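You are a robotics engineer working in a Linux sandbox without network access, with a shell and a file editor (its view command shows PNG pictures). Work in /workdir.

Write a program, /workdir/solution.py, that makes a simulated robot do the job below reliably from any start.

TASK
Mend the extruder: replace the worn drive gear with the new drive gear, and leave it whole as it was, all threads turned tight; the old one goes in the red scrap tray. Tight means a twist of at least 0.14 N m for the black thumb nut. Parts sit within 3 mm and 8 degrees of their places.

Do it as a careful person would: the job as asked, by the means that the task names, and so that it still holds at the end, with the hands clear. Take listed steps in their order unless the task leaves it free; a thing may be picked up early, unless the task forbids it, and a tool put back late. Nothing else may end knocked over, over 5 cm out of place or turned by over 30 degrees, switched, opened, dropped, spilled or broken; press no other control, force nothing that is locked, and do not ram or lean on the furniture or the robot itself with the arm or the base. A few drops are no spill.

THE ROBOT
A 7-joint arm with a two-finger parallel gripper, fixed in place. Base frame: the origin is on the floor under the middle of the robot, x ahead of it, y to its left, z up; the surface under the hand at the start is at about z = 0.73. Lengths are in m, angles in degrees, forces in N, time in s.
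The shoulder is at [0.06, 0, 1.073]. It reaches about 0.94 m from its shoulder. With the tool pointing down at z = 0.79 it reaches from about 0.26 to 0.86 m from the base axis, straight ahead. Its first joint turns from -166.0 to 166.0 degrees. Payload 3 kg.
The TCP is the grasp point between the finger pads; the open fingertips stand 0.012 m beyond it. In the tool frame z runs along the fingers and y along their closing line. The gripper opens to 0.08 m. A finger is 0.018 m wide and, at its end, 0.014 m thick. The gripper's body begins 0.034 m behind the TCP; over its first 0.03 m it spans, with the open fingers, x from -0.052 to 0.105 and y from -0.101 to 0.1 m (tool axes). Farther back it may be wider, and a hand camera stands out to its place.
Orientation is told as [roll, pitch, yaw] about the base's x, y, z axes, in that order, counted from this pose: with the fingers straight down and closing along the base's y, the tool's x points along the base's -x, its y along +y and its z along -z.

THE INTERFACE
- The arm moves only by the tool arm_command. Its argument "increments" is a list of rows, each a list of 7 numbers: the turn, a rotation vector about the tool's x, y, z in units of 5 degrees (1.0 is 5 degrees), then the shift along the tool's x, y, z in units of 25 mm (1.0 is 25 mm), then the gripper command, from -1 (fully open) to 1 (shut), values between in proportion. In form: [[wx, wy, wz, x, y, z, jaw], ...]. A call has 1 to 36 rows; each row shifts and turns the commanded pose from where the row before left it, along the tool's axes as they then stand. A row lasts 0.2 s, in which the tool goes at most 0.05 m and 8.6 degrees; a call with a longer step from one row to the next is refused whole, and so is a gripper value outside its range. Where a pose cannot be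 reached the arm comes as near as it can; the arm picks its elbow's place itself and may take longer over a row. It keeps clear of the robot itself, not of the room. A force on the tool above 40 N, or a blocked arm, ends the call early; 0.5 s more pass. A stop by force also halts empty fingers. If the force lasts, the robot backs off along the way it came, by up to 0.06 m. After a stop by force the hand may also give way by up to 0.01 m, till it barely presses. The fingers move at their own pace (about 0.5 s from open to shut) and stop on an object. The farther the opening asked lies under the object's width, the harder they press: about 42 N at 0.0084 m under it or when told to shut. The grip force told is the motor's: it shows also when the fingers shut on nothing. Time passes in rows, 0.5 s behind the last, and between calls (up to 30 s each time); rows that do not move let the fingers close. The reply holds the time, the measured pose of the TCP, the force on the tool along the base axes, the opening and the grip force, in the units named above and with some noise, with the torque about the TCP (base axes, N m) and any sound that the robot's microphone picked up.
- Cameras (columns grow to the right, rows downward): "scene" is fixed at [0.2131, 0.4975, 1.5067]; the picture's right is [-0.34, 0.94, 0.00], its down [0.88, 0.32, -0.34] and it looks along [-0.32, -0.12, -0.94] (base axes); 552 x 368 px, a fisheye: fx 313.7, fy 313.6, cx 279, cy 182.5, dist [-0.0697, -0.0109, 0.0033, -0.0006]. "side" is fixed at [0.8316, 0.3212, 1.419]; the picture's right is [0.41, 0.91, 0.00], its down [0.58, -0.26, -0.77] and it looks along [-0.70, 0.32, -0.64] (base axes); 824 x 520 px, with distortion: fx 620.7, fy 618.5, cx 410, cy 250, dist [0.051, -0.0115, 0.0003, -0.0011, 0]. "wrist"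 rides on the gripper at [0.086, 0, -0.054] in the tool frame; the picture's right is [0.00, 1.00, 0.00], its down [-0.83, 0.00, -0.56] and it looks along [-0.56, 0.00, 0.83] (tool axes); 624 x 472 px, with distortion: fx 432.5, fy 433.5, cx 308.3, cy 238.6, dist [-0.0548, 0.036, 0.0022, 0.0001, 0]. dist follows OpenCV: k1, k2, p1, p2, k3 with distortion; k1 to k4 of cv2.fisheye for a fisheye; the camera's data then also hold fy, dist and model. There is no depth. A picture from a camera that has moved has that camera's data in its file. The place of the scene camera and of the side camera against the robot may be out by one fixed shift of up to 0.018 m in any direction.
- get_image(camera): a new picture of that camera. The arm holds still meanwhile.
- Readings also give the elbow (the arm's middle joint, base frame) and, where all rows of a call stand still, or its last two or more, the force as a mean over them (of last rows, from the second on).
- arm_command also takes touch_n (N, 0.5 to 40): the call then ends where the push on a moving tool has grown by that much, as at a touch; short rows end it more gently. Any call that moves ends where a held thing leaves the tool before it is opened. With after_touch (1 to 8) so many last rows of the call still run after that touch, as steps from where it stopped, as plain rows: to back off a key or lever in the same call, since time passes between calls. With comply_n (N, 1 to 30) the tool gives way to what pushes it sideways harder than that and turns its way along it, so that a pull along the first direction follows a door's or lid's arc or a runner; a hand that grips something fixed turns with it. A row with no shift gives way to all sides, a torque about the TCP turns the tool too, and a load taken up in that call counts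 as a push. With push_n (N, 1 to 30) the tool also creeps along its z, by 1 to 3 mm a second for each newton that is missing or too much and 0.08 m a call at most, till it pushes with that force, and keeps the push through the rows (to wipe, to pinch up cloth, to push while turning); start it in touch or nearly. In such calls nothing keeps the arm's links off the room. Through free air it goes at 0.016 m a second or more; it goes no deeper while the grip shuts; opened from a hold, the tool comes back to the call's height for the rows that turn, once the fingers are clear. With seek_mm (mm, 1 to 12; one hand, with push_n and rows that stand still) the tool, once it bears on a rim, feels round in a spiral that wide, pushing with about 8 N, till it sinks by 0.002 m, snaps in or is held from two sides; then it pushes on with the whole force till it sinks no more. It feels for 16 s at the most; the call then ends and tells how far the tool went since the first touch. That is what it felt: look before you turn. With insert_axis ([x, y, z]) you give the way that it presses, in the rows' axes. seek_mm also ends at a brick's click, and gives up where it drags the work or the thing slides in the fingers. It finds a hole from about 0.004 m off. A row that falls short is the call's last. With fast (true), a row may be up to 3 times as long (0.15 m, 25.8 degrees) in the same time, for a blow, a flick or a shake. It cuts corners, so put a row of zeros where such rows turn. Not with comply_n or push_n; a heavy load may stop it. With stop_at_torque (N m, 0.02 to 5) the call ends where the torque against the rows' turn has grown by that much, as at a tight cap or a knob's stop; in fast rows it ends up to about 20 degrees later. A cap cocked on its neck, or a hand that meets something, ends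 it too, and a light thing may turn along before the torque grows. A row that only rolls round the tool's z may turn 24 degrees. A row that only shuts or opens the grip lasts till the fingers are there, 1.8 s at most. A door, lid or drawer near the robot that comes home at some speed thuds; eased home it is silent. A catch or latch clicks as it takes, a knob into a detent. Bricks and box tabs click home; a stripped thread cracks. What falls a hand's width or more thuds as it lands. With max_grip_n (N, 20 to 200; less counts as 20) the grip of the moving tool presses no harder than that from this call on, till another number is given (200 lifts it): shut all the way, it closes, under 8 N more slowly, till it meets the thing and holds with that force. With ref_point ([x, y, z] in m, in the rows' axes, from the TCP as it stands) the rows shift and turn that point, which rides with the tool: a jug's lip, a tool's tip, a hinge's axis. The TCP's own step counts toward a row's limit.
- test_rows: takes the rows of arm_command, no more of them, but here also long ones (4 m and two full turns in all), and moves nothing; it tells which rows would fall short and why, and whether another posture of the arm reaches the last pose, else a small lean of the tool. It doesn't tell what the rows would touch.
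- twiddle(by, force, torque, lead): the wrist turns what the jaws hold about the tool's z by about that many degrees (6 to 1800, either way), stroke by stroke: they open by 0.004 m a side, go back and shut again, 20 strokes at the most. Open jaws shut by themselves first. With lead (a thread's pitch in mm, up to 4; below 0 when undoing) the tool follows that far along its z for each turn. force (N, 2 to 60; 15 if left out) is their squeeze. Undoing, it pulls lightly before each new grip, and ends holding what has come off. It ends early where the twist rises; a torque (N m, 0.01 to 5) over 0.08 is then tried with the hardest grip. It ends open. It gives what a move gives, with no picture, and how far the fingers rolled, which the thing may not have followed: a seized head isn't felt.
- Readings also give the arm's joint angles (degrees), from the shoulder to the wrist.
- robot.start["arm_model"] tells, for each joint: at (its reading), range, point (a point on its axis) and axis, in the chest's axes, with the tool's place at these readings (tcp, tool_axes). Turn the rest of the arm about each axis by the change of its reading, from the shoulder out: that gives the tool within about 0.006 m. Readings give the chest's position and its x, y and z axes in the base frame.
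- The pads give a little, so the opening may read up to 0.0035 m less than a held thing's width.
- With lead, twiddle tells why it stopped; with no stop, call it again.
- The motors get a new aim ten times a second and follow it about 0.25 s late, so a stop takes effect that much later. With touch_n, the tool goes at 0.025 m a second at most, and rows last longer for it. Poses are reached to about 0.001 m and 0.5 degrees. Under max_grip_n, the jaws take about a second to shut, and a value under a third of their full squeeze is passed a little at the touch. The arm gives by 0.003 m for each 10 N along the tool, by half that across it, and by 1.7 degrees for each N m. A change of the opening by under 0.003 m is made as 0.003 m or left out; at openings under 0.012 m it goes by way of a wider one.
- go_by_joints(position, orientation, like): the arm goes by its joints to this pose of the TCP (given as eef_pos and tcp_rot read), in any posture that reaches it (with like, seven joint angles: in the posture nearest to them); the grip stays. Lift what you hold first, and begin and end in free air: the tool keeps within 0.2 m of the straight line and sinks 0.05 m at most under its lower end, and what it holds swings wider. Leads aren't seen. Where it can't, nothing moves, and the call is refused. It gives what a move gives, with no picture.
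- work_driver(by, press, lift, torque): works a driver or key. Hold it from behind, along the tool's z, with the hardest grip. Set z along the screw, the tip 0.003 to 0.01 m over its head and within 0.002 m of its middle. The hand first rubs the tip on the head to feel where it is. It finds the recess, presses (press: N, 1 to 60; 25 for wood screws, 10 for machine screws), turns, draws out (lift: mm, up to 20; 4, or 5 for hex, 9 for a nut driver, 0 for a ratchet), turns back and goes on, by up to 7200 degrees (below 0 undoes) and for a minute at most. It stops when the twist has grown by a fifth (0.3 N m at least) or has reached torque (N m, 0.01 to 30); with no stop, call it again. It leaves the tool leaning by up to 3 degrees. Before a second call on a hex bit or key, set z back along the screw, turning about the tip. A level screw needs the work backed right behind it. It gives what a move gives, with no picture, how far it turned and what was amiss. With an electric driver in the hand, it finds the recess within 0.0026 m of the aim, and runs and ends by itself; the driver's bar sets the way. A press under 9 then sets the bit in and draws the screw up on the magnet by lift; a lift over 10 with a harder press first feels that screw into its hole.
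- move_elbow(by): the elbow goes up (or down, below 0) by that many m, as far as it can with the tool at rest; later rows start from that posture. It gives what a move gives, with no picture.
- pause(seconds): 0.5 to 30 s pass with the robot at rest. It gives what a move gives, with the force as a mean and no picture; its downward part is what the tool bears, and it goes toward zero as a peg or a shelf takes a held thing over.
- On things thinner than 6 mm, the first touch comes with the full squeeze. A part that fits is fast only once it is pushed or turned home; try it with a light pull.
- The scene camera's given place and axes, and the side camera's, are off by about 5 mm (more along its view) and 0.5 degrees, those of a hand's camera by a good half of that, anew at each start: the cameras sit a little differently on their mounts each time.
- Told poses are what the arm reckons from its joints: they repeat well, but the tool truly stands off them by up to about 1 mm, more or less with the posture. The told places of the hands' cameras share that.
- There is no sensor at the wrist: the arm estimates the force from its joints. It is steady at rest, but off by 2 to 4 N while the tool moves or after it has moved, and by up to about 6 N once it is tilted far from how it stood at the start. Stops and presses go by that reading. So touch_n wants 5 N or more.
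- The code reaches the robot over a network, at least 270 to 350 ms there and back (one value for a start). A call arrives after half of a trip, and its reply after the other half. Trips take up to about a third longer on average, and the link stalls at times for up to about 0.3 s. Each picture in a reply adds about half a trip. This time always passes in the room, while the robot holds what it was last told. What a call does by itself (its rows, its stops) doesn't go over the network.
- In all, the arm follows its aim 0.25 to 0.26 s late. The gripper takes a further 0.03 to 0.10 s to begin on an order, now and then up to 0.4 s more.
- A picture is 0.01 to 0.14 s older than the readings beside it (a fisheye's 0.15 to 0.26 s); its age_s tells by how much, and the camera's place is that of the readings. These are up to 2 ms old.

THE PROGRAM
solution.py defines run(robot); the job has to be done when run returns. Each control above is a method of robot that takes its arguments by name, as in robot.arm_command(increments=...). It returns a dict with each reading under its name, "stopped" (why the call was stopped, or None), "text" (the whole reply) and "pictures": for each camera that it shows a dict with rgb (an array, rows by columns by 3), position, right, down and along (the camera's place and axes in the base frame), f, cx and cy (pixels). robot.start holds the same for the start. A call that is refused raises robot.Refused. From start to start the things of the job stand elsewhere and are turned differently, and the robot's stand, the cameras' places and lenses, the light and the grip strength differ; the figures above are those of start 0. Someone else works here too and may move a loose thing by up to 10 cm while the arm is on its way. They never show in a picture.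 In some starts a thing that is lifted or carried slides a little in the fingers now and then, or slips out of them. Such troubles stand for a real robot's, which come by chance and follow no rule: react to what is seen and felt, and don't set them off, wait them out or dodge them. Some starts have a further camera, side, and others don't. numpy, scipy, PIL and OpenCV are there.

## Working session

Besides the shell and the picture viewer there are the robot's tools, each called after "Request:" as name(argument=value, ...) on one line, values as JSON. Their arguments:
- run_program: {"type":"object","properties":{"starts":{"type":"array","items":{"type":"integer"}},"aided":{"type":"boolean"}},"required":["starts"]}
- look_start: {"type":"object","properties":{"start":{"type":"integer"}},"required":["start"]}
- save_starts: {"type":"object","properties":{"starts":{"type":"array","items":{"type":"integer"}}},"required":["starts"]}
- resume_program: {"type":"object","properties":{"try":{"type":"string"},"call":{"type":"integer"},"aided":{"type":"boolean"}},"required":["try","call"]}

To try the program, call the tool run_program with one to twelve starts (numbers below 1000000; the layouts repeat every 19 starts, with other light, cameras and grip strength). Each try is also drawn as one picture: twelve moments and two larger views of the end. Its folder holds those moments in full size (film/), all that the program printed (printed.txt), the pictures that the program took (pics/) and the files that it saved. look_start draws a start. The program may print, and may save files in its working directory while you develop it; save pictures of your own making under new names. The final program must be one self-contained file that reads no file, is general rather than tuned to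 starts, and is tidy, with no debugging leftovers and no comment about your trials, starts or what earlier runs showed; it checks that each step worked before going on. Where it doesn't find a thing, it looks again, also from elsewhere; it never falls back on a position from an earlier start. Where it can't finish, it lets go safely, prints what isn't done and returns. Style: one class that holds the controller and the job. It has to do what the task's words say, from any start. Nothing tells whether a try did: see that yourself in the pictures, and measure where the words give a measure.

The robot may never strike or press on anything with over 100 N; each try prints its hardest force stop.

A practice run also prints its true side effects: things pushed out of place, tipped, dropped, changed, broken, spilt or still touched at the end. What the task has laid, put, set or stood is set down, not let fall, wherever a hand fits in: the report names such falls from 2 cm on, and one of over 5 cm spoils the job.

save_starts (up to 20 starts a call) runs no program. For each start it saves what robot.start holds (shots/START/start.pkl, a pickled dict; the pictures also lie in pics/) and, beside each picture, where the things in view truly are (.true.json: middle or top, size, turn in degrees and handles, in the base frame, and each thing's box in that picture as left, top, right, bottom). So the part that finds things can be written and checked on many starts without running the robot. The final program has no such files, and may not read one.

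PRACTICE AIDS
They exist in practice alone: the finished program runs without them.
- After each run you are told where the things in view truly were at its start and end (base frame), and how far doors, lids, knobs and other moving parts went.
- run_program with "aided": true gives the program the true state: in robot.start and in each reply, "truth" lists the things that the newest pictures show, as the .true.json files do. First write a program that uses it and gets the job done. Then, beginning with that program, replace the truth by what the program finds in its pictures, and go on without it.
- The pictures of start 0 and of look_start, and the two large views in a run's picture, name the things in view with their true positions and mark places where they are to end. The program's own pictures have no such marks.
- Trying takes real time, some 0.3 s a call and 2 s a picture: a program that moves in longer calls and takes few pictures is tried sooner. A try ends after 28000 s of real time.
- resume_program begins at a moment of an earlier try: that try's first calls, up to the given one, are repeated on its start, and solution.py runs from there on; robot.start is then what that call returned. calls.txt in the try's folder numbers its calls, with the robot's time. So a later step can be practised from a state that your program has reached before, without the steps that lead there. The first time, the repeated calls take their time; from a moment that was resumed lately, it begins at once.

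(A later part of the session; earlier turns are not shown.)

```bash
cd /workdir; grep -v "MOVED.*tray" runs/013_start1/printed.txt | cut -c1-210 | head -230
```

```text
  27.6 knob top | [0.3192, 0.7229, 0.8377] [0.1, -0.3, 171.3] F [-3.3, -0.6, 1.9] w 0.0 41.7 j7 -97.3 stopped in row 7: the force on the tool changed by as much as was asked; the commanded pos
  39.5 grasp knob | [0.3188, 0.7231, 0.8227] [0.0, -0.1, 171.2] F [-2.6, 2.6, -0.9] w 0.0228 54.2 j7 -96.8 
       inhand grasp knob [0.2 0.1 5.7] tilt 0 w 0.0228
       41.4 ['heard: pop']
  41.4 lifted knob | [0.3191, 0.7224, 0.8352] [0.0, -0.1, 171.1] F [-1.5, -1.1, -0.4] w 0.0228 53.5 j7 -96.8 
       inhand lift knob [-0.   0.4  6.2] tilt 0 w 0.0228
  41.4 park knob -0.0 -0.1 0.023 89.99999999999999 | [0.3191, 0.7224, 0.8352] [0.0, -0.1, 171.1] F [-1.5, -1.1, -0.4] w 0.0228 53.5 j7 -96.8 
       inhand over knob [ 0.1 -0.3  6.5] tilt 1 w 0.0228
       inhand low knob [0.9 0.  5.9] tilt 0 w 0.0228
  51.0 put knob dz 0.0004 | [0.304, 0.6248, 0.7444] [0.2, 0.0, 81.0] F [-2.4, -0.8, 1.3] w 0.0228 54.1 j7 -16.6 stopped in row 8: the force on the tool changed by as much as was asked; the commanded pos
        {'name': 'feed knob', 'centre': [0.304, 0.624, 0.739], 'size': [0.024, 0.024, 0.017], 'yaw': -99.0, 'tilt': 0, 'foot_top_z': [0.73, 0.747], 'c': array([0.304, 0.624, 0.739])}
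  67.0 grasp nut0 | [0.2805, 0.7293, 0.8202] [0.3, 0.2, 3.1] F [-4.0, 1.8, 2.1] w 0.0186 54.3 j7 62.2 
       inhand grasp nut0 [-0.5 -0.4  7.2] tilt 0 w 0.0186
  70.1 undo 0 [0.281 0.729 0.813] -129.0 | [0.2807, 0.7292, 0.8207] [0.1, 0.2, -116.8] F [1.2, 0.6, 1.8] w 0.0186 53.9 j7 -159.7 
  77.6 undo 1 [0.281 0.729 0.814] 111.0 | [0.2809, 0.7296, 0.8214] [0.0, 0.0, -116.6] F [-2.2, -2.1, 1.7] w 0.0188 54.4 j7 -160.2 
  85.1 undo 2 [0.281 0.729 0.815] -9.0 | [0.281, 0.7291, 0.8219] [0.0, 0.0, -116.8] F [0.3, 0.1, 2.3] w 0.0184 53.8 j7 -159.5 
  92.7 undo 3 [0.281 0.729 0.815] -129.0 | [0.2806, 0.7292, 0.8218] [0.2, -0.1, -116.9] F [-3.5, 0.8, 1.5] w 0.0188 53.7 j7 -159.4 
 100.4 undo 4 [0.281 0.729 0.816] 111.0 | [0.2809, 0.7292, 0.823] [0.1, 0.1, -116.5] F [-1.9, 2.5, 1.3] w 0.0188 53.9 j7 -160.3 
 107.9 undo 5 [0.281 0.729 0.816] -9.0 | [0.2807, 0.7289, 0.8234] [0.0, 0.0, -116.9] F [-2.3, 0.3, 2.3] w 0.0184 53.8 j7 -160.0 
 115.8 undo 6 [0.281 0.729 0.817] -129.0 | [0.2807, 0.729, 0.8241] [0.0, -0.2, -116.7] F [-2.6, 0.0, 1.7] w 0.0186 54.0 j7 -160.2 
 123.4 undo 7 [0.281 0.729 0.817] 112.0 | [0.2806, 0.729, 0.8245] [0.0, 0.2, -116.8] F [-1.1, -1.1, 1.7] w 0.0188 54.2 j7 -160.0 
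 125.0 pull 0.0001 | [0.2807, 0.729, 0.8246] [0.0, 0.2, -116.9] F [-0.2, 1.4, -6.8] w 0.0188 54.1 j7 -159.9 
 133.8 undo 8 [0.28  0.729 0.818] -8.0 | [0.2803, 0.7289, 0.8239] [0.0, 0.1, -116.6] F [-0.9, -0.4, -1.4] w 0.0186 53.8 j7 -160.1 
 135.5 pull 0.0038 | [0.2801, 0.729, 0.8277] [0.0, 0.1, -116.9] F [-2.2, -0.2, -2.6] w 0.0186 54.1 j7 -159.9 
 136.7 lifted nut0 | [0.2814, 0.7289, 0.8347] [0.0, -0.3, -116.9] F [-1.5, -1.1, -1.3] w 0.0186 53.8 j7 -160.2 
       inhand lift nut0 [-0.1 -0.4  5.7] tilt 0 w 0.0186
 136.7 park nut0 0.08 -0.08 0.014 120.00000000000001 | [0.2814, 0.7289, 0.8347] [0.0, -0.3, -116.9] F [-1.5, -1.1, -1.3] w 0.0186 53.8 j7 -160.2 
       inhand over nut0 [0.3 0.5 7.8] tilt 0 w 0.0184
       inhand low nut0 [ 1.  -0.1  8.2] tilt 0 w 0.0184
 147.3 put nut0 dz 0.0006 | [0.3863, 0.6321, 0.7446] [-0.1, 0.0, 110.8] F [-1.6, 0.3, 1.4] w 0.0184 54.1 j7 -47.6 stopped in row 9: the force on the tool changed by as much as was asked; the commanded pos
        {'name': 'black thumb nut', 'centre': [0.386, 0.632, 0.737], 'size': [0.02, 0.02, 0.014], 'yaw': -141.0, 'tilt': 0, 'foot_top_z': [0.73, 0.744], 'c': array([0.386, 0.632, 0.737])}
 162.6 grasp nut1 | [0.3575, 0.717, 0.8204] [0.0, -0.3, -2.4] F [-0.4, -1.8, 1.3] w 0.0188 54.0 j7 63.4 
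       inhand grasp nut1 [-0.5  0.   7.4] tilt 0 w 0.0188
 165.8 undo 0 [0.358 0.717 0.813] -130.0 | [0.3578, 0.717, 0.8206] [0.1, 0.3, -122.2] F [0.7, -1.8, 1.8] w 0.0188 54.0 j7 -161.2 
 173.6 undo 1 [0.358 0.717 0.814] 111.0 | [0.3581, 0.7173, 0.8204] [0.2, 0.2, -121.9] F [1.3, 2.3, 0.3] w 0.0188 53.7 j7 -161.3 
 182.1 undo 2 [0.358 0.717 0.815] -8.0 | [0.358, 0.7171, 0.822] [0.0, 0.0, -122.4] F [-2.0, 0.8, 2.3] w 0.0184 54.0 j7 -160.6 
 189.6 undo 3 [0.358 0.717 0.815] -128.0 | [0.358, 0.7173, 0.8217] [0.0, 0.2, -122.3] F [0.9, 1.6, 0.0] w 0.0188 54.2 j7 -160.7 
 197.2 undo 4 [0.358 0.717 0.816] 113.0 | [0.3575, 0.7166, 0.8233] [0.3, -0.1, -122.3] F [-1.6, -1.0, 3.8] w 0.0186 54.1 j7 -160.9 
 205.1 undo 5 [0.358 0.717 0.816] -7.0 | [0.3575, 0.7169, 0.8234] [0.0, 0.0, -122.3] F [-1.6, 0.4, 0.8] w 0.0184 53.6 j7 -160.5 
 212.6 undo 6 [0.358 0.717 0.817] -127.0 | [0.3577, 0.7171, 0.8234] [0.1, 0.0, -122.5] F [-0.1, -2.3, 1.9] w 0.0188 54.0 j7 -160.6 
 220.2 undo 7 [0.358 0.717 0.817] 113.0 | [0.3576, 0.7166, 0.8234] [0.0, 0.0, -122.5] F [0.3, 0.9, 0.9] w 0.0188 53.9 j7 -160.8 
 221.8 pull 0.0 | [0.3576, 0.7166, 0.8234] [0.0, 0.0, -122.7] F [1.1, 4.1, -7.4] w 0.0188 54.2 j7 -160.6 
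 231.0 undo 8 [0.358 0.717 0.818] -7.0 | [0.3578, 0.7167, 0.8249] [0.1, 0.1, -122.5] F [-2.3, 0.9, 4.0] w 0.0184 54.0 j7 -160.2 
 232.6 pull 0.0031 | [0.3576, 0.7164, 0.828] [0.1, 0.1, -122.5] F [-2.3, 0.8, 0.7] w 0.0184 54.0 j7 -160.2 
 233.9 lifted nut1 | [0.3581, 0.7169, 0.8353] [0.1, 0.1, -122.5] F [-2.3, -0.9, -0.8] w 0.0184 54.6 j7 -160.2 
       inhand lift nut1 [-0.5 -1.   7.3] tilt 0 w 0.0184
 233.9 park nut1 -0.08 -0.12 0.024 89.99999999999999 | [0.3581, 0.7169, 0.8353] [0.1, 0.1, -122.5] F [-2.3, -0.9, -0.8] w 0.0184 54.6 j7 -160.2 
       inhand over nut1 [-0.6  0.9  9.6] tilt 0 w 0.0184
       inhand low nut1 [0.1 0.4 9.6] tilt 0 w 0.0184
 244.6 put nut1 dz 0.0023 | [0.2214, 0.6175, 0.7463] [0.2, -0.1, 80.9] F [-1.1, 0.1, 0.6] w 0.0184 53.9 j7 -6.0 stopped in row 8: the force on the tool changed by as much as was asked; the commanded pos
        {'name': 'black thumb nut', 'centre': [0.221, 0.617, 0.737], 'size': [0.02, 0.02, 0.014], 'yaw': -166.0, 'tilt': 0, 'foot_top_z': [0.73, 0.744], 'c': array([0.221, 0.617, 0.737])}
 261.1 grasp cover | [0.3191, 0.723, 0.8103] [0.0, 0.0, 170.8] F [-2.7, -0.5, 0.9] w 0.0254 54.1 j7 -94.2 
       inhand grasp cover [-0.1  0.   8.3] tilt 0 w 0.0254
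 262.9 lifted cover | [0.3193, 0.7229, 0.8338] [0.0, 0.0, 170.8] F [-1.5, 0.4, 1.0] w 0.0254 54.1 j7 -94.2 
       inhand lift cover [-0.3 -0.1  8.8] tilt 0 w 0.0254
 262.9 park cover 0.06 -0.18 0.033 180.0 | [0.3193, 0.7229, 0.8338] [0.0, 0.0, 170.8] F [-1.5, 0.4, 1.0] w 0.0254 54.1 j7 -94.2 
       inhand over cover [ 0.3 -0.5  8.7] tilt 0 w 0.0254
       inhand low cover [-0.3  0.3  8.4] tilt 0 w 0.0254
 271.4 put cover dz -0.0003 | [0.3516, 0.5366, 0.743] [0.0, -0.1, 171.3] F [-2.1, 1.4, 0.7] w 0.0254 53.7 j7 -99.4 stopped in row 9: the force on the tool changed by as much as was asked; the commanded pos
        {'name': 'extruder cover', 'centre': [0.352, 0.537, 0.734], 'size': [0.096, 0.026, 0.009], 'yaw': -9.0, 'tilt': 0, 'foot_top_z': [0.73, 0.739], 'c': array([0.352, 0.537, 0.734])}
 286.9 grasp worn | [0.3195, 0.7232, 0.7943] [0.0, -0.1, 80.9] F [-3.3, -1.0, 1.1] w 0.013 54.1 j7 -10.0 
       inhand grasp worn [0.3 0.5 6.3] tilt 0 w 0.013
 289.3 lifted worn | [0.3193, 0.7229, 0.838] [0.0, -0.1, 80.9] F [-0.5, -0.7, 0.4] w 0.013 53.7 j7 -9.9 
       inhand lift worn [-0.   0.3  7. ] tilt 0 w 0.013
 289.3 tray (np.float64(0.0054999999999999424), np.float64(51.0), array([0.424 , 0.743 , 0.7515])) | [0.3193, 0.7229, 0.838] [0.0, -0.1, 80.9] F [-0.5, -0.7, 0.4] w 0.013 53.7 j7 -9.9 
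       292.8 ['out of reach, approached as far as the arm can: row 3 (row 3: the arm is stretched; short by 0.007 m and 2.0 degrees)']
       294.5 ['out of reach, approached as far as the arm can: row 1 (row 1: the arm is stretched; short by 0.016 m and 4.0 degrees)']
       inhand over worn [0.4 0.1 6.7] tilt 0 w 0.013
       296.0 ['out of reach, approached as far as the arm can: row 1 (row 1: the arm is stretched; short by 0.012 m and 1.0 degrees)']
       inhand low worn [ 0.1 -0.1  6.6] tilt 0 w 0.013
       298.3 ['out of reach, approached as far as the arm can: row 7 (row 7: the arm is stretched; short by 0.003 m and 0.0 degrees)']
       300.5 ['out of reach, approached as far as the arm can: row 7 (row 7: the arm is stretched; short by 0.004 m and 0.0 degrees)']
 300.5 put worn dz 0.0843 | [0.3999, 0.7318, 0.8358] [0.0, -0.1, 57.2] F [-1.2, -0.7, 0.9] w 0.013 54.6 j7 7.5 
       302.8 ['out of reach, approached as far as the arm can: row 1 (row 1: the arm is stretched; short by 0.015 m and 3.0 degrees)']
        {'name': 'worn drive gear', 'centre': [0.4, 0.732, 0.743], 'size': [0.014, 0.014, 0.019], 'yaw': -33.0, 'tilt': 0, 'foot_top_z': [0.734, 0.753], 'c': array([0.4  , 0.732, 0.743])}
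 302.8 fetch new 0.0045 250.0 {'name': 'new drive gear', 'centre': [0.232, 0.69, 0.739], 'size': [0.014, 0.014, 0.019], 'yaw': 121.0, 'tilt': 0, 'foot_top_z': [0.73, 0.749], 'c': array([0.232, 0.69 , 0.739])} |
 318.9 grasp new | [0.2322, 0.6894, 0.7475] [-0.1, 0.1, -118.9] F [-1.1, -0.6, 0.6] w 0.0128 53.9 j7 -152.6 
       inhand grasp new [ 0.4 -0.5  7.5] tilt 0 w 0.0128
       inhand lift new [ 0.3 -0.4  8.6] tilt 0 w 0.0128
       inhand up new [0.9 0.2 8.1] tilt 0 w 0.0128
       inhand above new [1.  0.3 8.4] tilt 0 w 0.0128
       inhand close new [0.5 0.6 8.1] tilt 0 w 0.0128
 334.4 touch new -0.0001 | [0.3192, 0.7239, 0.7948] [0.2, -0.1, 81.1] F [0.5, -0.1, 3.7] w 0.0128 54.0 j7 -13.5 
       inhand in new [0.9 0.  7.8] tilt 0 w 0.0128
        {'name': 'new drive gear', 'centre': [0.319, 0.723, 0.787], 'size': [0.014, 0.014, 0.019], 'yaw': -39.0, 'tilt': 0, 'foot_top_z': [0.777, 0.796], 'c': array([0.319, 0.723, 0.787])}
        {'name': 'new drive gear', 'centre': [0.319, 0.723, 0.786], 'size': [0.014, 0.014, 0.019], 'yaw': -39.0, 'tilt': 0, 'foot_top_z': [0.777, 0.796], 'c': array([0.319, 0.723, 0.786])}
 338.1 fetch cover 0.0333 180.0 {'name': 'extruder cover', 'centre': [0.352, 0.537, 0.734], 'size': [0.096, 0.026, 0.009], 'yaw': -9.0, 'tilt': 0, 'foot_top_z': [0.73, 0.739], 'c': array([0.352, 0.537, 0.734])}
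 350.4 grasp cover | [0.3528, 0.537, 0.7432] [0.4, 0.2, 170.9] F [-2.7, -0.3, 0.2] w 0.0254 53.6 j7 -103.6 
       inhand grasp cover [-0.8  0.1  8.2] tilt 0 w 0.0254
       inhand lift cover [-0.8  0.3  8.9] tilt 0 w 0.0254
       inhand up cover [-0.8 -0.6  8.8] tilt 0 w 0.0254
       inhand above cover [-1.1  0.3  8.6] tilt 0 w 0.0254
       inhand close cover [-1.2 -0.3  8. ] tilt 1 w 0.0254
 362.1 touch cover 0.0001 | [0.3202, 0.7238, 0.8102] [0.0, 0.2, 170.7] F [-1.7, -1.5, 2.7] w 0.0254 54.4 j7 -97.3 
       inhand in cover [-1.2 -0.   8.2] tilt 0 w 0.0254
        {'name': 'extruder cover', 'centre': [0.319, 0.724, 0.802], 'size': [0.096, 0.026, 0.009], 'yaw': -9.0, 'tilt': 0, 'foot_top_z': [0.797, 0.806], 'c': array([0.319, 0.724, 0.802])}
        {'name': 'extruder cover', 'centre': [0.319, 0.724, 0.801], 'size': [0.096, 0.026, 0.009], 'yaw': -9.0, 'tilt': 0, 'foot_top_z': [0.797, 0.806], 'c': array([0.319, 0.724, 0.801])}
 365.2 fetch nut0 0.0139 120.0 {'name': 'black thumb nut', 'centre': [0.386, 0.632, 0.737], 'size': [0.02, 0.02, 0.014], 'yaw': -141.0, 'tilt': 0, 'foot_top_z': [0.73, 0.744], 'c': array([0.386, 0.632, 0.737])}
 380.3 grasp nut0 | [0.3856, 0.6323, 0.7435] [0.0, -0.2, 110.9] F [-2.5, -0.3, 2.0] w 0.0186 54.2 j7 -50.1 
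       inhand grasp nut0 [1.4 0.1 6.5] tilt 0 w 0.0186
       inhand lift nut0 [ 0.4 -0.2  6.4] tilt 0 w 0.0186
       inhand up nut0 [1.3 0.  6.7] tilt 1 w 0.0186
       inhand above nut0 [ 0.8 -0.9  6.5] tilt 0 w 0.0186
       inhand close nut0 [ 0.5 -0.6  6.6] tilt 0 w 0.0186
 393.9 touch nut0 -0.0003 | [0.2805, 0.7284, 0.8242] [0.0, 0.3, -116.7] F [-2.9, 0.0, 1.4] w 0.0186 54.3 j7 -160.7 stopped in row 7: the force on the tool changed by as much as was asked; the commanded pos
       inhand in nut0 [0.7 0.2 6.2] tilt 0 w 0.0186
        {'name': 'black thumb nut', 'centre': [0.281, 0.729, 0.818], 'size': [0.02, 0.02, 0.014], 'yaw': -8.0, 'tilt': 0, 'foot_top_z': [0.811, 0.825], 'c': array([0.281, 0.729, 0.818])}
 397.1 screw 0 [0.281 0.729 0.817] 111.0 [0.1, -0.35, 0.06] | [0.2814, 0.7293, 0.824] [0.1, -0.1, 2.7] F [-2.4, 7.5, -2.4] w 0.0186 54.2 j7 61.9 
 398.7 pull 0.0004 | [0.2815, 0.7295, 0.8244] [0.1, -0.1, 2.7] F [-2.1, 7.3, -6.6] w 0.0184 53.5 j7 62.0 
 407.6 screw 1 [0.281 0.729 0.817] -129.0 [0.12, -0.21, 0.18] | [0.2805, 0.7294, 0.8244] [0.1, 0.2, 2.5] F [-4.6, -0.1, 0.4] w 0.0188 54.1 j7 62.2 
 415.1 screw 2 [0.281 0.729 0.816] -10.0 [0.0, -0.1, 0.19] | [0.2812, 0.7294, 0.8238] [0.3, 0.1, 2.6] F [-4.3, 0.2, -1.1] w 0.0186 53.9 j7 62.0 
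 422.7 screw 3 [0.281 0.729 0.816] 110.0 [-0.03, -0.18, 0.13] | [0.2807, 0.7293, 0.8234] [0.2, 0.2, 2.7] F [-4.6, 0.3, 0.9] w 0.0184 54.4 j7 62.2 
 430.3 screw 4 [0.281 0.729 0.815] -130.0 [0.18, -0.34, 0.18] | [0.2806, 0.7293, 0.8224] [0.0, 0.1, 2.9] F [-3.1, -2.1, -0.1] w 0.0188 54.0 j7 62.4 
 438.6 screw 5 [0.281 0.729 0.815] -10.0 [-0.01, -0.22, 0.27] | [0.281, 0.7293, 0.8213] [0.1, -0.1, 3.0] F [-2.2, 1.0, -1.4] w 0.0188 54.2 j7 62.2 
 446.9 screw 6 [0.281 0.729 0.814] 110.0 [-0.08, -0.28, 0.28] | [0.2805, 0.7293, 0.8217] [0.0, -0.1, 3.2] F [-1.3, 1.9, 1.0] w 0.0184 54.3 j7 62.2 
 455.4 screw 7 [0.281 0.729 0.813] -130.0 [-0.11, -0.37, 0.08] | [0.281, 0.7293, 0.8209] [0.1, 0.3, 3.4] F [-3.4, -0.9, -0.3] w 0.0188 54.5 j7 61.1 
 463.8 screw 8 [0.281 0.729 0.813] -9.0 [0.17, -0.34, 0.24] | [0.2809, 0.7291, 0.8206] [0.0, 0.3, 3.5] F [-2.0, -0.7, 1.0] w 0.0186 53.5 j7 61.1 
 471.6 screw 9 [0.281 0.729 0.813] -28.0 [0.08, -0.01, 0.44] | [0.2808, 0.7293, 0.8203] [-0.2, 0.3, 3.1] F [0.2, 1.4, 2.3] w 0.0186 54.0 j7 61.8 
 479.4 screw 10 [0.281 0.729 0.813] -29.0 [0.06, -0.43, 0.3] | [0.2812, 0.7293, 0.8204] [0.2, 0.0, 3.1] F [-2.1, -0.8, -1.2] w 0.0186 54.0 j7 61.6 
        {'name': 'black thumb nut', 'centre': [0.281, 0.729, 0.813], 'size': [0.02, 0.02, 0.014], 'yaw': -29.0, 'tilt': 0, 'foot_top_z': [0.806, 0.82], 'c': array([0.281, 0.729, 0.813])}
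 482.5 fetch nut1 0.0244 90.00000000000001 {'name': 'black thumb nut', 'centre': [0.221, 0.617, 0.737], 'size': [0.02, 0.02, 0.014], 'yaw': -166.0, 'tilt': 0, 'foot_top_z': [0.73, 0.744], 'c': array([0.221, 0.6
 496.7 grasp nut1 | [0.2208, 0.6167, 0.7442] [0.0, -0.1, 80.9] F [-0.7, 0.1, 0.9] w 0.0184 54.0 j7 -9.9 
       inhand grasp nut1 [-1.3  0.   7.2] tilt 0 w 0.0184
       inhand lift nut1 [-0.2 -0.2  7.4] tilt 0 w 0.0184
       inhand up nut1 [-0.9 -0.1  6.9] tilt 0 w 0.0184
       inhand above nut1 [-0.9  0.3  8. ] tilt 0 w 0.0184
       inhand close nut1 [-1.1 -0.   7.2] tilt 0 w 0.0184
 510.9 touch nut1 -0.0007 | [0.3581, 0.7176, 0.8253] [0.1, -0.3, -122.9] F [-1.5, 0.2, 1.4] w 0.0184 53.8 j7 -162.4 stopped in row 7: the force on the tool changed by as much as was asked; the commanded pos
       inhand in nut1 [-0.5  0.2  7.3] tilt 0 w 0.0184
        {'name': 'black thumb nut', 'centre': [0.358, 0.717, 0.818], 'size': [0.02, 0.02, 0.014], 'yaw': -10.0, 'tilt': 0, 'foot_top_z': [0.811, 0.825], 'c': array([0.358, 0.717, 0.818])}
 513.9 screw 0 [0.358 0.717 0.817] 110.0 [0.32, -0.49, 0.32] | [0.3572, 0.7173, 0.8245] [0.0, 0.1, -2.8] F [-6.3, -6.1, -2.5] w 0.0184 54.0 j7 63.2 
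 515.5 pull 0.0001 | [0.3572, 0.7173, 0.8246] [-0.1, 0.2, -2.9] F [-5.9, -4.3, -7.3] w 0.0184 54.0 j7 63.3 
 524.9 screw 1 [0.358 0.717 0.817] -129.0 [0.26, -0.32, -0.01] | [0.3576, 0.7171, 0.8239] [0.1, 0.0, -2.3] F [-1.6, -1.8, 1.4] w 0.0188 54.0 j7 62.9 
 533.2 screw 2 [0.358 0.717 0.816] -10.0 [-0.03, -0.27, 0.22] | [0.3578, 0.7171, 0.8233] [0.0, -0.1, -2.5] F [-1.9, -0.1, 0.8] w 0.0188 54.3 j7 63.1 
 542.1 screw 3 [0.358 0.717 0.816] 110.0 [0.24, -0.2, 0.17] | [0.3579, 0.7169, 0.8232] [0.1, 0.0, -2.4] F [-1.4, -0.8, 0.9] w 0.0184 54.1 j7 63.5 
 550.6 screw 4 [0.358 0.717 0.815] -129.0 [0.1, -0.08, 0.38] | [0.3576, 0.717, 0.8226] [0.1, 0.0, -2.8] F [-1.3, 1.0, 0.4] w 0.0188 54.0 j7 63.0 
 558.1 screw 5 [0.358 0.717 0.815] -10.0 [-0.14, -0.46, 0.19] | [0.3575, 0.7169, 0.8225] [0.2, 0.2, -2.7] F [-4.8, 2.4, -0.1] w 0.0188 53.9 j7 62.9 
 565.9 screw 6 [0.358 0.717 0.814] 110.0 [0.14, -0.45, 0.14] | [0.3578, 0.7172, 0.8216] [0.0, 0.1, -2.7] F [-3.5, -0.6, -0.9] w 0.0184 53.9 j7 63.3 
 574.0 screw 7 [0.358 0.717 0.813] -129.0 [0.13, -0.13, 0.17] | [0.3577, 0.7171, 0.8205] [0.2, 0.2, -2.3] F [-2.6, 0.3, -0.2] w 0.0188 54.3 j7 63.1 
 582.4 screw 8 [0.358 0.717 0.813] -10.0 [-0.15, -0.52, 0.13] | [0.3578, 0.7171, 0.8202] [0.0, 0.3, -2.6] F [-6.8, -0.2, 0.0] w 0.0188 53.7 j7 62.6 
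 590.2 screw 9 [0.358 0.717 0.813] -45.0 [0.17, -0.31, 0.36] | [0.3587, 0.7171, 0.8208] [0.3, -0.1, -2.6] F [1.3, 3.2, -0.6] w 0.0188 54.4 j7 63.0 
 597.8 screw 10 [0.358 0.717 0.813] -47.0 [-0.39, 0.03, 0.13] | [0.3576, 0.7171, 0.8204] [0.0, -0.1, -2.5] F [0.1, 2.3, 0.2] w 0.0188 53.8 j7 63.1 
        {'name': 'black thumb nut', 'centre': [0.358, 0.717, 0.813], 'size': [0.02, 0.02, 0.014], 'yaw': -47.0, 'tilt': 0, 'foot_top_z': [0.806, 0.82], 'c': array([0.358, 0.717, 0.813])}
 600.9 fetch knob 0.023 90.0 {'name': 'feed knob', 'centre': [0.304, 0.624, 0.739], 'size': [0.024, 0.024, 0.017], 'yaw': -99.0, 'tilt': 0, 'foot_top_z': [0.73, 0.747], 'c': array([0.304, 0.624, 0.739])} | [0.3
 614.8 grasp knob | [0.3036, 0.6245, 0.7443] [-0.1, 0.1, 81.0] F [-1.1, 0.9, 0.6] w 0.0228 53.9 j7 -15.5 
       inhand grasp knob [0.6 0.5 5.3] tilt 0 w 0.0228
       inhand lift knob [0.5 0.2 5.9] tilt 0 w 0.0238
       inhand up knob [ 0.3 -0.2  5.3] tilt 1 w 0.0228
       inhand above knob [ 0.3 -0.   5.1] tilt 0 w 0.0228
       inhand close knob [-0.4 -0.   5.5] tilt 0 w 0.0228
 625.7 touch knob 0.002 | [0.3195, 0.7231, 0.8236] [-0.4, 0.0, 170.9] F [-3.2, -1.4, 4.4] w 0.0224 54.3 j7 -95.9 
       630.6 ['heard: snap']
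 630.6 STOP | [0.3191, 0.723, 0.8221] [-0.4, 0.1, 170.9] F [-5.2, -1.3, -2.5] w 0.0224 54.2 j7 -95.7 stopped in row 3: it sank and bears again, or is held from two sides; the commanded pose i
 630.6 seek knob 0.0005 | [0.3191, 0.723, 0.8221] [-0.4, 0.1, 170.9] F [-5.2, -1.3, -2.5] w 0.0224 54.2 j7 -95.7 stopped in row 3: it sank and bears again, or is held from two sides; the commanded pose i
stopped in row 3: it sank and bears again, or is held from two sides; the commanded pose is now the measured one
       inhand in knob [-0.1  0.1  5.1] tilt 0 w 0.0224
        {'name': 'feed knob', 'centre': [0.319, 0.723, 0.817], 'size': [0.024, 0.024, 0.017], 'yaw': -30.0, 'tilt': 0, 'foot_top_z': [0.808, 0.825], 'c': array([0.319, 0.723, 0.817])}
        {'name': 'feed knob', 'centre': [0.319, 0.723, 0.817], 'size': [0.024, 0.024, 0.017], 'yaw': -30.0, 'tilt': 0, 'foot_top_z': [0.808, 0.825], 'c': array([0.319, 0.723, 0.817])}
```

View /workdir/runs/013_start1/film.png

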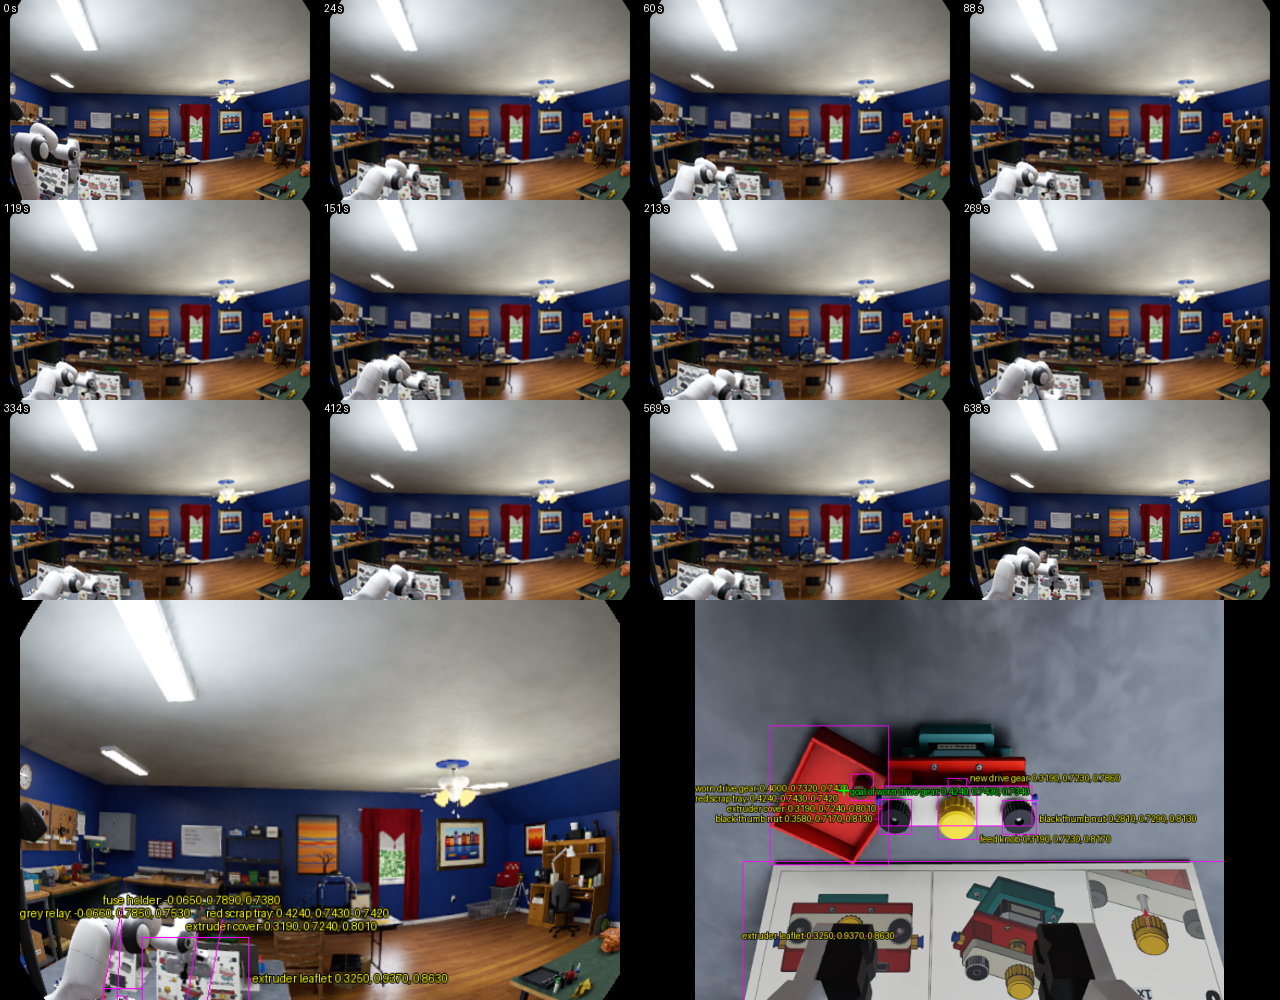

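```bash
cd /workdir && grep -v "MOVED.*tray" runs/013_start4/printed.txt | grep -v "undo\|{'name\|screw [1-7]" | cut -c1-190 | head -150
```

```text
  26.8 knob top | [0.5325, -0.3955, 0.8376] [0.0, -0.1, 81.0] F [1.3, 0.7, 0.6] w 0.0 32.2 j7 -125.2 stopped in row 7: the force on the tool changed by as much as was asked; the commanded po
  38.7 grasp knob | [0.533, -0.3963, 0.8223] [0.0, -0.1, 81.0] F [1.7, 0.5, 0.0] w 0.023 42.1 j7 -125.2 
       inhand grasp knob [-0.3  0.   5.3] tilt 0 w 0.023
       40.6 ['heard: pop']
  40.6 lifted knob | [0.5325, -0.3956, 0.8351] [0.0, -0.2, 81.0] F [0.3, -0.2, -1.5] w 0.023 42.4 j7 -125.0 
       inhand lift knob [-0.6 -0.4  6.1] tilt 0 w 0.023
  40.6 park knob -0.1 -0.08 0.016 90.0 | [0.5325, -0.3956, 0.8351] [0.0, -0.2, 81.0] F [0.3, -0.2, -1.5] w 0.023 42.4 j7 -125.0 
       inhand over knob [-0.7 -0.4  6. ] tilt 0 w 0.023
       inhand low knob [-0.4 -0.4  5.9] tilt 0 w 0.023
  50.3 put knob dz 0.0001 | [0.4699, -0.2854, 0.7441] [0.3, 0.1, -9.3] F [0.8, 0.7, 0.0] w 0.023 42.4 j7 -45.1 stopped in row 8: the force on the tool changed by as much as was asked; the co
  66.4 grasp nut0 | [0.5393, -0.357, 0.82] [0.0, -0.1, -106.3] F [3.7, -1.9, -0.3] w 0.019 42.7 j7 48.8 
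       inhand grasp nut0 [-0.1 -0.3  7. ] tilt 0 w 0.019
 124.9 pull 0.0001 | [0.5393, -0.3568, 0.8244] [0.0, 0.0, 133.5] F [5.0, 2.5, -6.3] w 0.0185 42.1 j7 -163.0 
 135.8 pull 0.0038 | [0.5389, -0.3572, 0.8279] [-0.1, 0.0, 133.3] F [1.9, 2.6, -2.3] w 0.0192 42.0 j7 -162.2 
 137.1 lifted nut0 | [0.5386, -0.3578, 0.8348] [-0.1, 0.1, 133.3] F [0.6, 0.9, -1.6] w 0.0192 41.8 j7 -162.3 
       inhand lift nut0 [ 0.4 -0.1  6.8] tilt 0 w 0.0192
 137.1 park nut0 0.14 -0.08 0.015 90.00000000000001 | [0.5386, -0.3578, 0.8348] [-0.1, 0.1, 133.3] F [0.6, 0.9, -1.6] w 0.0192 41.8 j7 -162.3 
       inhand over nut0 [ 0.5 -0.3  6.6] tilt 0 w 0.0192
       inhand low nut0 [ 0.7 -0.4  6.8] tilt 0 w 0.0192
 147.7 put nut0 dz -0.0006 | [0.4321, -0.5221, 0.7434] [0.3, 0.1, -9.0] F [0.5, -0.5, 1.2] w 0.0192 41.8 j7 -54.9 stopped in row 8: the force on the tool changed by as much as was asked; the
 163.9 grasp nut1 | [0.5268, -0.4343, 0.8201] [-0.1, 0.2, -113.2] F [0.6, 0.6, -0.1] w 0.0187 42.3 j7 52.7 
       inhand grasp nut1 [0.3 0.1 7.1] tilt 0 w 0.0187
 224.3 pull 0.0001 | [0.5263, -0.4336, 0.8243] [0.1, -0.1, 126.9] F [2.4, 2.7, -8.3] w 0.0187 41.9 j7 -158.3 
 234.8 pull 0.003 | [0.5269, -0.4339, 0.828] [0.1, -0.1, 127.1] F [-0.8, 1.1, 0.3] w 0.019 42.4 j7 -158.5 
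 236.2 lifted nut1 | [0.527, -0.4343, 0.8348] [0.1, 0.0, 127.1] F [0.3, -0.1, -0.2] w 0.019 42.2 j7 -158.7 
       inhand lift nut1 [0.6 0.4 6.8] tilt 0 w 0.019
 236.2 park nut1 -0.08 -0.16 0.021 90.0 | [0.527, -0.4343, 0.8348] [0.1, 0.0, 127.1] F [0.3, -0.1, -0.2] w 0.019 42.2 j7 -158.7 
       inhand over nut1 [ 0.9 -0.7  7.4] tilt 0 w 0.019
       inhand low nut1 [ 0.3 -0.1  6.8] tilt 0 w 0.019
 246.9 put nut1 dz -0.0001 | [0.3878, -0.2919, 0.7439] [0.0, -0.2, -9.1] F [1.1, 0.0, 0.2] w 0.019 41.9 j7 -37.9 stopped in row 8: the force on the tool passed its limit at 40 N (the reading
 263.5 grasp cover | [0.5332, -0.3955, 0.81] [0.2, 0.0, 81.0] F [1.7, 0.9, -1.2] w 0.0254 42.5 j7 -121.2 
       inhand grasp cover [0.5 0.1 8. ] tilt 0 w 0.0254
 265.4 lifted cover | [0.5333, -0.3953, 0.8343] [0.3, 0.0, 81.0] F [2.0, 0.5, -1.6] w 0.0254 42.5 j7 -121.2 
       inhand lift cover [-0.2  0.3  8.3] tilt 0 w 0.0254
 265.4 park cover -0.2 -0.08 0.044 180.0 | [0.5333, -0.3953, 0.8343] [0.3, 0.0, 81.0] F [2.0, 0.5, -1.6] w 0.0254 42.5 j7 -121.2 
       inhand over cover [-0.1 -0.9  8.1] tilt 0 w 0.0254
       inhand low cover [ 0.2 -0.   8.7] tilt 0 w 0.0254
 274.3 put cover dz -0.0003 | [0.4859, -0.1855, 0.743] [0.2, 0.0, 81.1] F [1.3, 0.9, -1.1] w 0.0254 41.8 j7 -101.1 stopped in row 9: the force on the tool changed by as much as was asked; th
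 288.8 grasp worn | [0.5327, -0.3953, 0.794] [0.2, 0.0, -8.9] F [1.8, 0.0, 0.1] w 0.0132 42.2 j7 -35.7 
       inhand grasp worn [-0.4 -0.7  7. ] tilt 0 w 0.0132
 291.3 lifted worn | [0.5324, -0.3955, 0.8383] [0.2, 0.0, -8.9] F [0.7, 0.1, -1.3] w 0.0132 42.2 j7 -35.2 
       inhand lift worn [-0.7 -0.4  7.3] tilt 0 w 0.0132
 291.3 tray (np.float64(0.008902244084763438), np.float64(11.000000000000014), array([ 0.432 , -0.403 ,  0.7515])) | [0.5324, -0.3955, 0.8383] [0.2, 0.0, -8.9] F [0.7, 0.1, -1.3] w 0.0132 42
       inhand over worn [0.2 0.3 8. ] tilt 0 w 0.0132
       inhand low worn [-0.4 -0.   7.4] tilt 0 w 0.0132
 301.4 put worn dz -0.0006 | [0.4326, -0.4032, 0.7509] [0.2, 0.0, 11.2] F [2.6, -0.3, 0.2] w 0.0132 42.2 j7 -63.2 stopped in row 8: the force on the tool changed by as much as was asked; the
 317.4 grasp new | [0.5901, -0.3739, 0.7471] [0.0, 0.0, -8.8] F [1.1, 0.2, 0.2] w 0.0127 41.8 j7 -30.9 
       inhand grasp new [ 0.1 -0.1  7.1] tilt 0 w 0.0127
       inhand lift new [-0.2 -0.3  8. ] tilt 0 w 0.0127
       inhand up new [-0.2 -0.6  7.4] tilt 0 w 0.0127
       inhand above new [-0.6  0.4  7.6] tilt 0 w 0.0127
       inhand close new [-0.2 -0.3  8.6] tilt 0 w 0.0127
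 328.0 touch new 0.0395 | [0.5326, -0.3953, 0.8336] [-0.1, -0.1, -8.9] F [0.6, -0.5, -0.6] w 0.0127 42.3 j7 -35.3 stopped in row 5: the force on the tool changed by as much as was asked; the
 339.8 STOP | [0.5328, -0.3951, 0.7945] [0.1, 0.0, -9.2] F [1.7, 0.6, -0.1] w 0.013 42.0 j7 -35.6 stopped in row 3: it sank and bears again, or is held from two sides; the commanded pose i
 339.8 seek new 0.0004 | [0.5328, -0.3951, 0.7945] [0.1, 0.0, -9.2] F [1.7, 0.6, -0.1] w 0.013 42.0 j7 -35.6 stopped in row 3: it sank and bears again, or is held from two sides; the command
stopped in row 3: it sank and bears again, or is held from two sides; the commanded pose is now the measured one
       inhand in new [-0.2  0.1  7.5] tilt 0 w 0.013
 356.8 grasp cover | [0.4858, -0.1862, 0.7439] [0.1, -0.2, 81.0] F [1.3, 0.5, 0.1] w 0.0254 41.5 j7 -94.2 
       inhand grasp cover [-0.2 -0.2  8.9] tilt 0 w 0.0254
       inhand lift cover [-0.6 -0.2  9.4] tilt 0 w 0.0254
       inhand up cover [-0.4 -0.   8.9] tilt 0 w 0.0254
       inhand above cover [0.  0.5 8.8] tilt 1 w 0.0254
       inhand close cover [0.1 0.  9.4] tilt 0 w 0.0254
 370.3 touch cover 0.0005 | [0.5336, -0.3954, 0.8108] [0.0, -0.1, 81.0] F [1.3, 0.0, 0.0] w 0.0254 42.2 j7 -116.2 stopped in row 14: the force on the tool changed by as much as was asked; th
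       inhand in cover [-0.4 -0.3  8.8] tilt 0 w 0.0254
 388.4 grasp nut0 | [0.4309, -0.5216, 0.7449] [0.1, 0.1, -9.0] F [0.4, -0.1, -0.3] w 0.019 41.7 j7 -52.0 
       inhand grasp nut0 [-0.2 -0.4  7.9] tilt 0 w 0.019
       inhand lift nut0 [-0.5  0.4  7.5] tilt 0 w 0.019
       inhand up nut0 [-1.1  0.4  7.8] tilt 0 w 0.019
       inhand above nut0 [-0.2  0.2  7.9] tilt 0 w 0.019
       inhand close nut0 [-0.9 -0.5  8.1] tilt 0 w 0.019
 400.1 touch nut0 -0.0002 | [0.5401, -0.3576, 0.8257] [-0.1, 0.1, 133.3] F [1.5, 0.2, 1.4] w 0.019 41.8 j7 -158.8 stopped in row 7: the force on the tool changed by as much as was asked; the
       inhand in nut0 [-1.2  0.4  7.7] tilt 0 w 0.019
 403.1 screw 0 [ 0.539 -0.357  0.817] 21.0 [-0.04, 0.13, 0.05] | [0.5398, -0.3563, 0.8252] [0.0, 0.1, -107.1] F [1.9, 3.5, -3.4] w 0.019 41.8 j7 54.5 
 404.8 pull 0.0001 | [0.5397, -0.3563, 0.8253] [0.0, 0.1, -106.9] F [5.2, 1.8, -11.6] w 0.019 41.9 j7 54.3 
 467.6 screw 8 [ 0.539 -0.357  0.813] -94.0 [-0.1, 0.03, -0.03] | [0.5393, -0.3578, 0.8203] [0.2, -0.1, -106.5] F [0.4, -1.9, -0.7] w 0.0187 42.2 j7 53.6 
 476.2 screw 9 [ 0.539 -0.357  0.813] -112.0 [0.01, 0.13, 0.25] | [0.5394, -0.3573, 0.8208] [0.2, 0.2, -106.1] F [0.8, 1.4, -0.7] w 0.019 41.7 j7 53.2 
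 501.5 grasp nut1 | [0.3871, -0.2917, 0.7442] [-0.1, 0.0, -9.1] F [2.8, 0.2, 0.1] w 0.019 41.7 j7 -44.9 
       inhand grasp nut1 [ 0.1 -0.3  7.2] tilt 0 w 0.019
       inhand lift nut1 [-0.2 -0.4  7.1] tilt 0 w 0.019
       inhand up nut1 [ 0.2 -0.5  7.4] tilt 0 w 0.019
       inhand above nut1 [-0.5  0.4  7.1] tilt 0 w 0.019
       inhand close nut1 [0.1 0.7 7.3] tilt 0 w 0.019
 514.9 touch nut1 0.0045 | [0.5276, -0.4346, 0.8296] [0.2, 0.3, 127.5] F [1.9, 0.0, 0.4] w 0.019 42.0 j7 -171.5 stopped in row 6: the force on the tool changed by as much as was asked; the c
 520.7 STOP | [0.5266, -0.4339, 0.8252] [-0.1, 0.5, 127.3] F [2.9, -1.1, -0.5] w 0.019 42.4 j7 -171.4 stopped in row 3: it sank and bears again, or is held from two sides; the commanded pose
 520.7 seek nut1 0.0001 | [0.5266, -0.4339, 0.8252] [-0.1, 0.5, 127.3] F [2.9, -1.1, -0.5] w 0.019 42.4 j7 -171.4 stopped in row 3: it sank and bears again, or is held from two sides; the co
stopped in row 3: it sank and bears again, or is held from two sides; the commanded pose is now the measured one
       inhand in nut1 [-0.3  0.6  7.2] tilt 0 w 0.019
 523.7 screw 0 [ 0.527 -0.434  0.817] 25.0 [0.1, 0.25, -0.01] | [0.5268, -0.4334, 0.8247] [0.4, -0.2, -112.2] F [2.7, 2.9, -1.6] w 0.019 42.0 j7 43.0 
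 525.4 pull 0.0 | [0.5268, -0.4334, 0.8247] [0.4, -0.2, -112.0] F [4.3, 2.3, -8.4] w 0.019 42.1 j7 42.9 
 587.7 screw 8 [ 0.527 -0.434  0.813] -96.0 [-0.04, 0.27, 0.0] | [0.5271, -0.4336, 0.8201] [0.0, 0.1, -113.1] F [2.0, 3.2, 1.0] w 0.0185 42.4 j7 43.5 
 595.4 screw 9 [ 0.527 -0.434  0.813] -142.0 [-0.25, 0.19, 0.24] | [0.5266, -0.435, 0.8208] [0.0, 0.1, -112.7] F [0.9, -0.4, 2.2] w 0.0187 42.2 j7 42.7 
 619.2 grasp knob | [0.47, -0.2852, 0.7441] [0.0, 0.0, -9.1] F [1.3, -0.7, 0.7] w 0.023 42.3 j7 -51.5 
       inhand grasp knob [0.  0.2 5.1] tilt 0 w 0.023
       inhand lift knob [-1.1  0.4  6.1] tilt 0 w 0.023
       inhand up knob [-0.3  0.6  5.4] tilt 0 w 0.023
       inhand above knob [0.3 0.2 5.9] tilt 0 w 0.023
       inhand close knob [-0.7  0.7  5.6] tilt 0 w 0.023
 632.7 touch knob 0.0013 | [0.5331, -0.3958, 0.8237] [0.0, 0.0, 81.0] F [0.6, -0.5, 1.7] w 0.023 42.1 j7 -131.1 stopped in row 8: the force on the tool changed by as much as was asked; the c
       640.5 ['heard: snap']
 640.5 STOP | [0.5331, -0.3961, 0.8223] [-0.3, -0.2, 81.0] F [2.3, 0.7, -1.0] w 0.023 42.2 j7 -131.1 stopped in row 3: it sank and bears again, or is held from two sides; the commanded pose 
 640.5 seek knob -0.0001 | [0.5331, -0.3961, 0.8223] [-0.3, -0.2, 81.0] F [2.3, 0.7, -1.0] w 0.023 42.2 j7 -131.1 stopped in row 3: it sank and bears again, or is held from two sides; the co
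stopped in row 3: it sank and bears again, or is held from two sides; the commanded pose is now the measured one
       inhand in knob [-0.1  0.1  5.3] tilt 0 w 0.023
```

```bash
cd /workdir && grep -n "passed its limit" runs/013_start4/printed.txt runs/013_start4/calls.txt | cut -c1-400; grep -n " 24[5-8]\.[0-9]" runs/013_start4/calls.txt | cut -c1-300; ls runs/013_start4 | head -30; du -sh runs/013_start4; df -h /workdir | tail -1
```

```text
runs/013_start4/printed.txt:325: 246.9 put nut1 dz -0.0001 | [0.3878, -0.2919, 0.7439] [0.0, -0.2, -9.1] F [1.1, 0.0, 0.2] w 0.019 41.9 j7 -37.9 stopped in row 8: the force on the tool passed its limit at 40 N (the readings are from af
137:137 246.9 s arm_command
138:138 248.2 s arm_command
calls.txt
film
film.png
pics
printed.txt
solution.py
v000_scan.pkl
v001_over.pkl
v002_over.pkl
v003_cal.pkl
v004_cal.pkl
v005_cal.pkl
v006_cal.pkl
v007_before_knob.pkl
v008_held_knob.pkl
v009_carry_knob.pkl
v010_left_knob.pkl
v011_before_nut0.pkl
v012_held_nut0.pkl
v013_carry_nut0.pkl
v014_left_nut0.pkl
v015_before_nut1.pkl
v016_held_nut1.pkl
v017_carry_nut1.pkl
v018_left_nut1.pkl
v019_before_cover.pkl
v020_held_cover.pkl
v021_carry_cover.pkl
v022_left_cover.pkl
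v023_before_worn.pkl
68M	runs/013_start4
/dev/vda        252G  1.8G   80G   3% /
```

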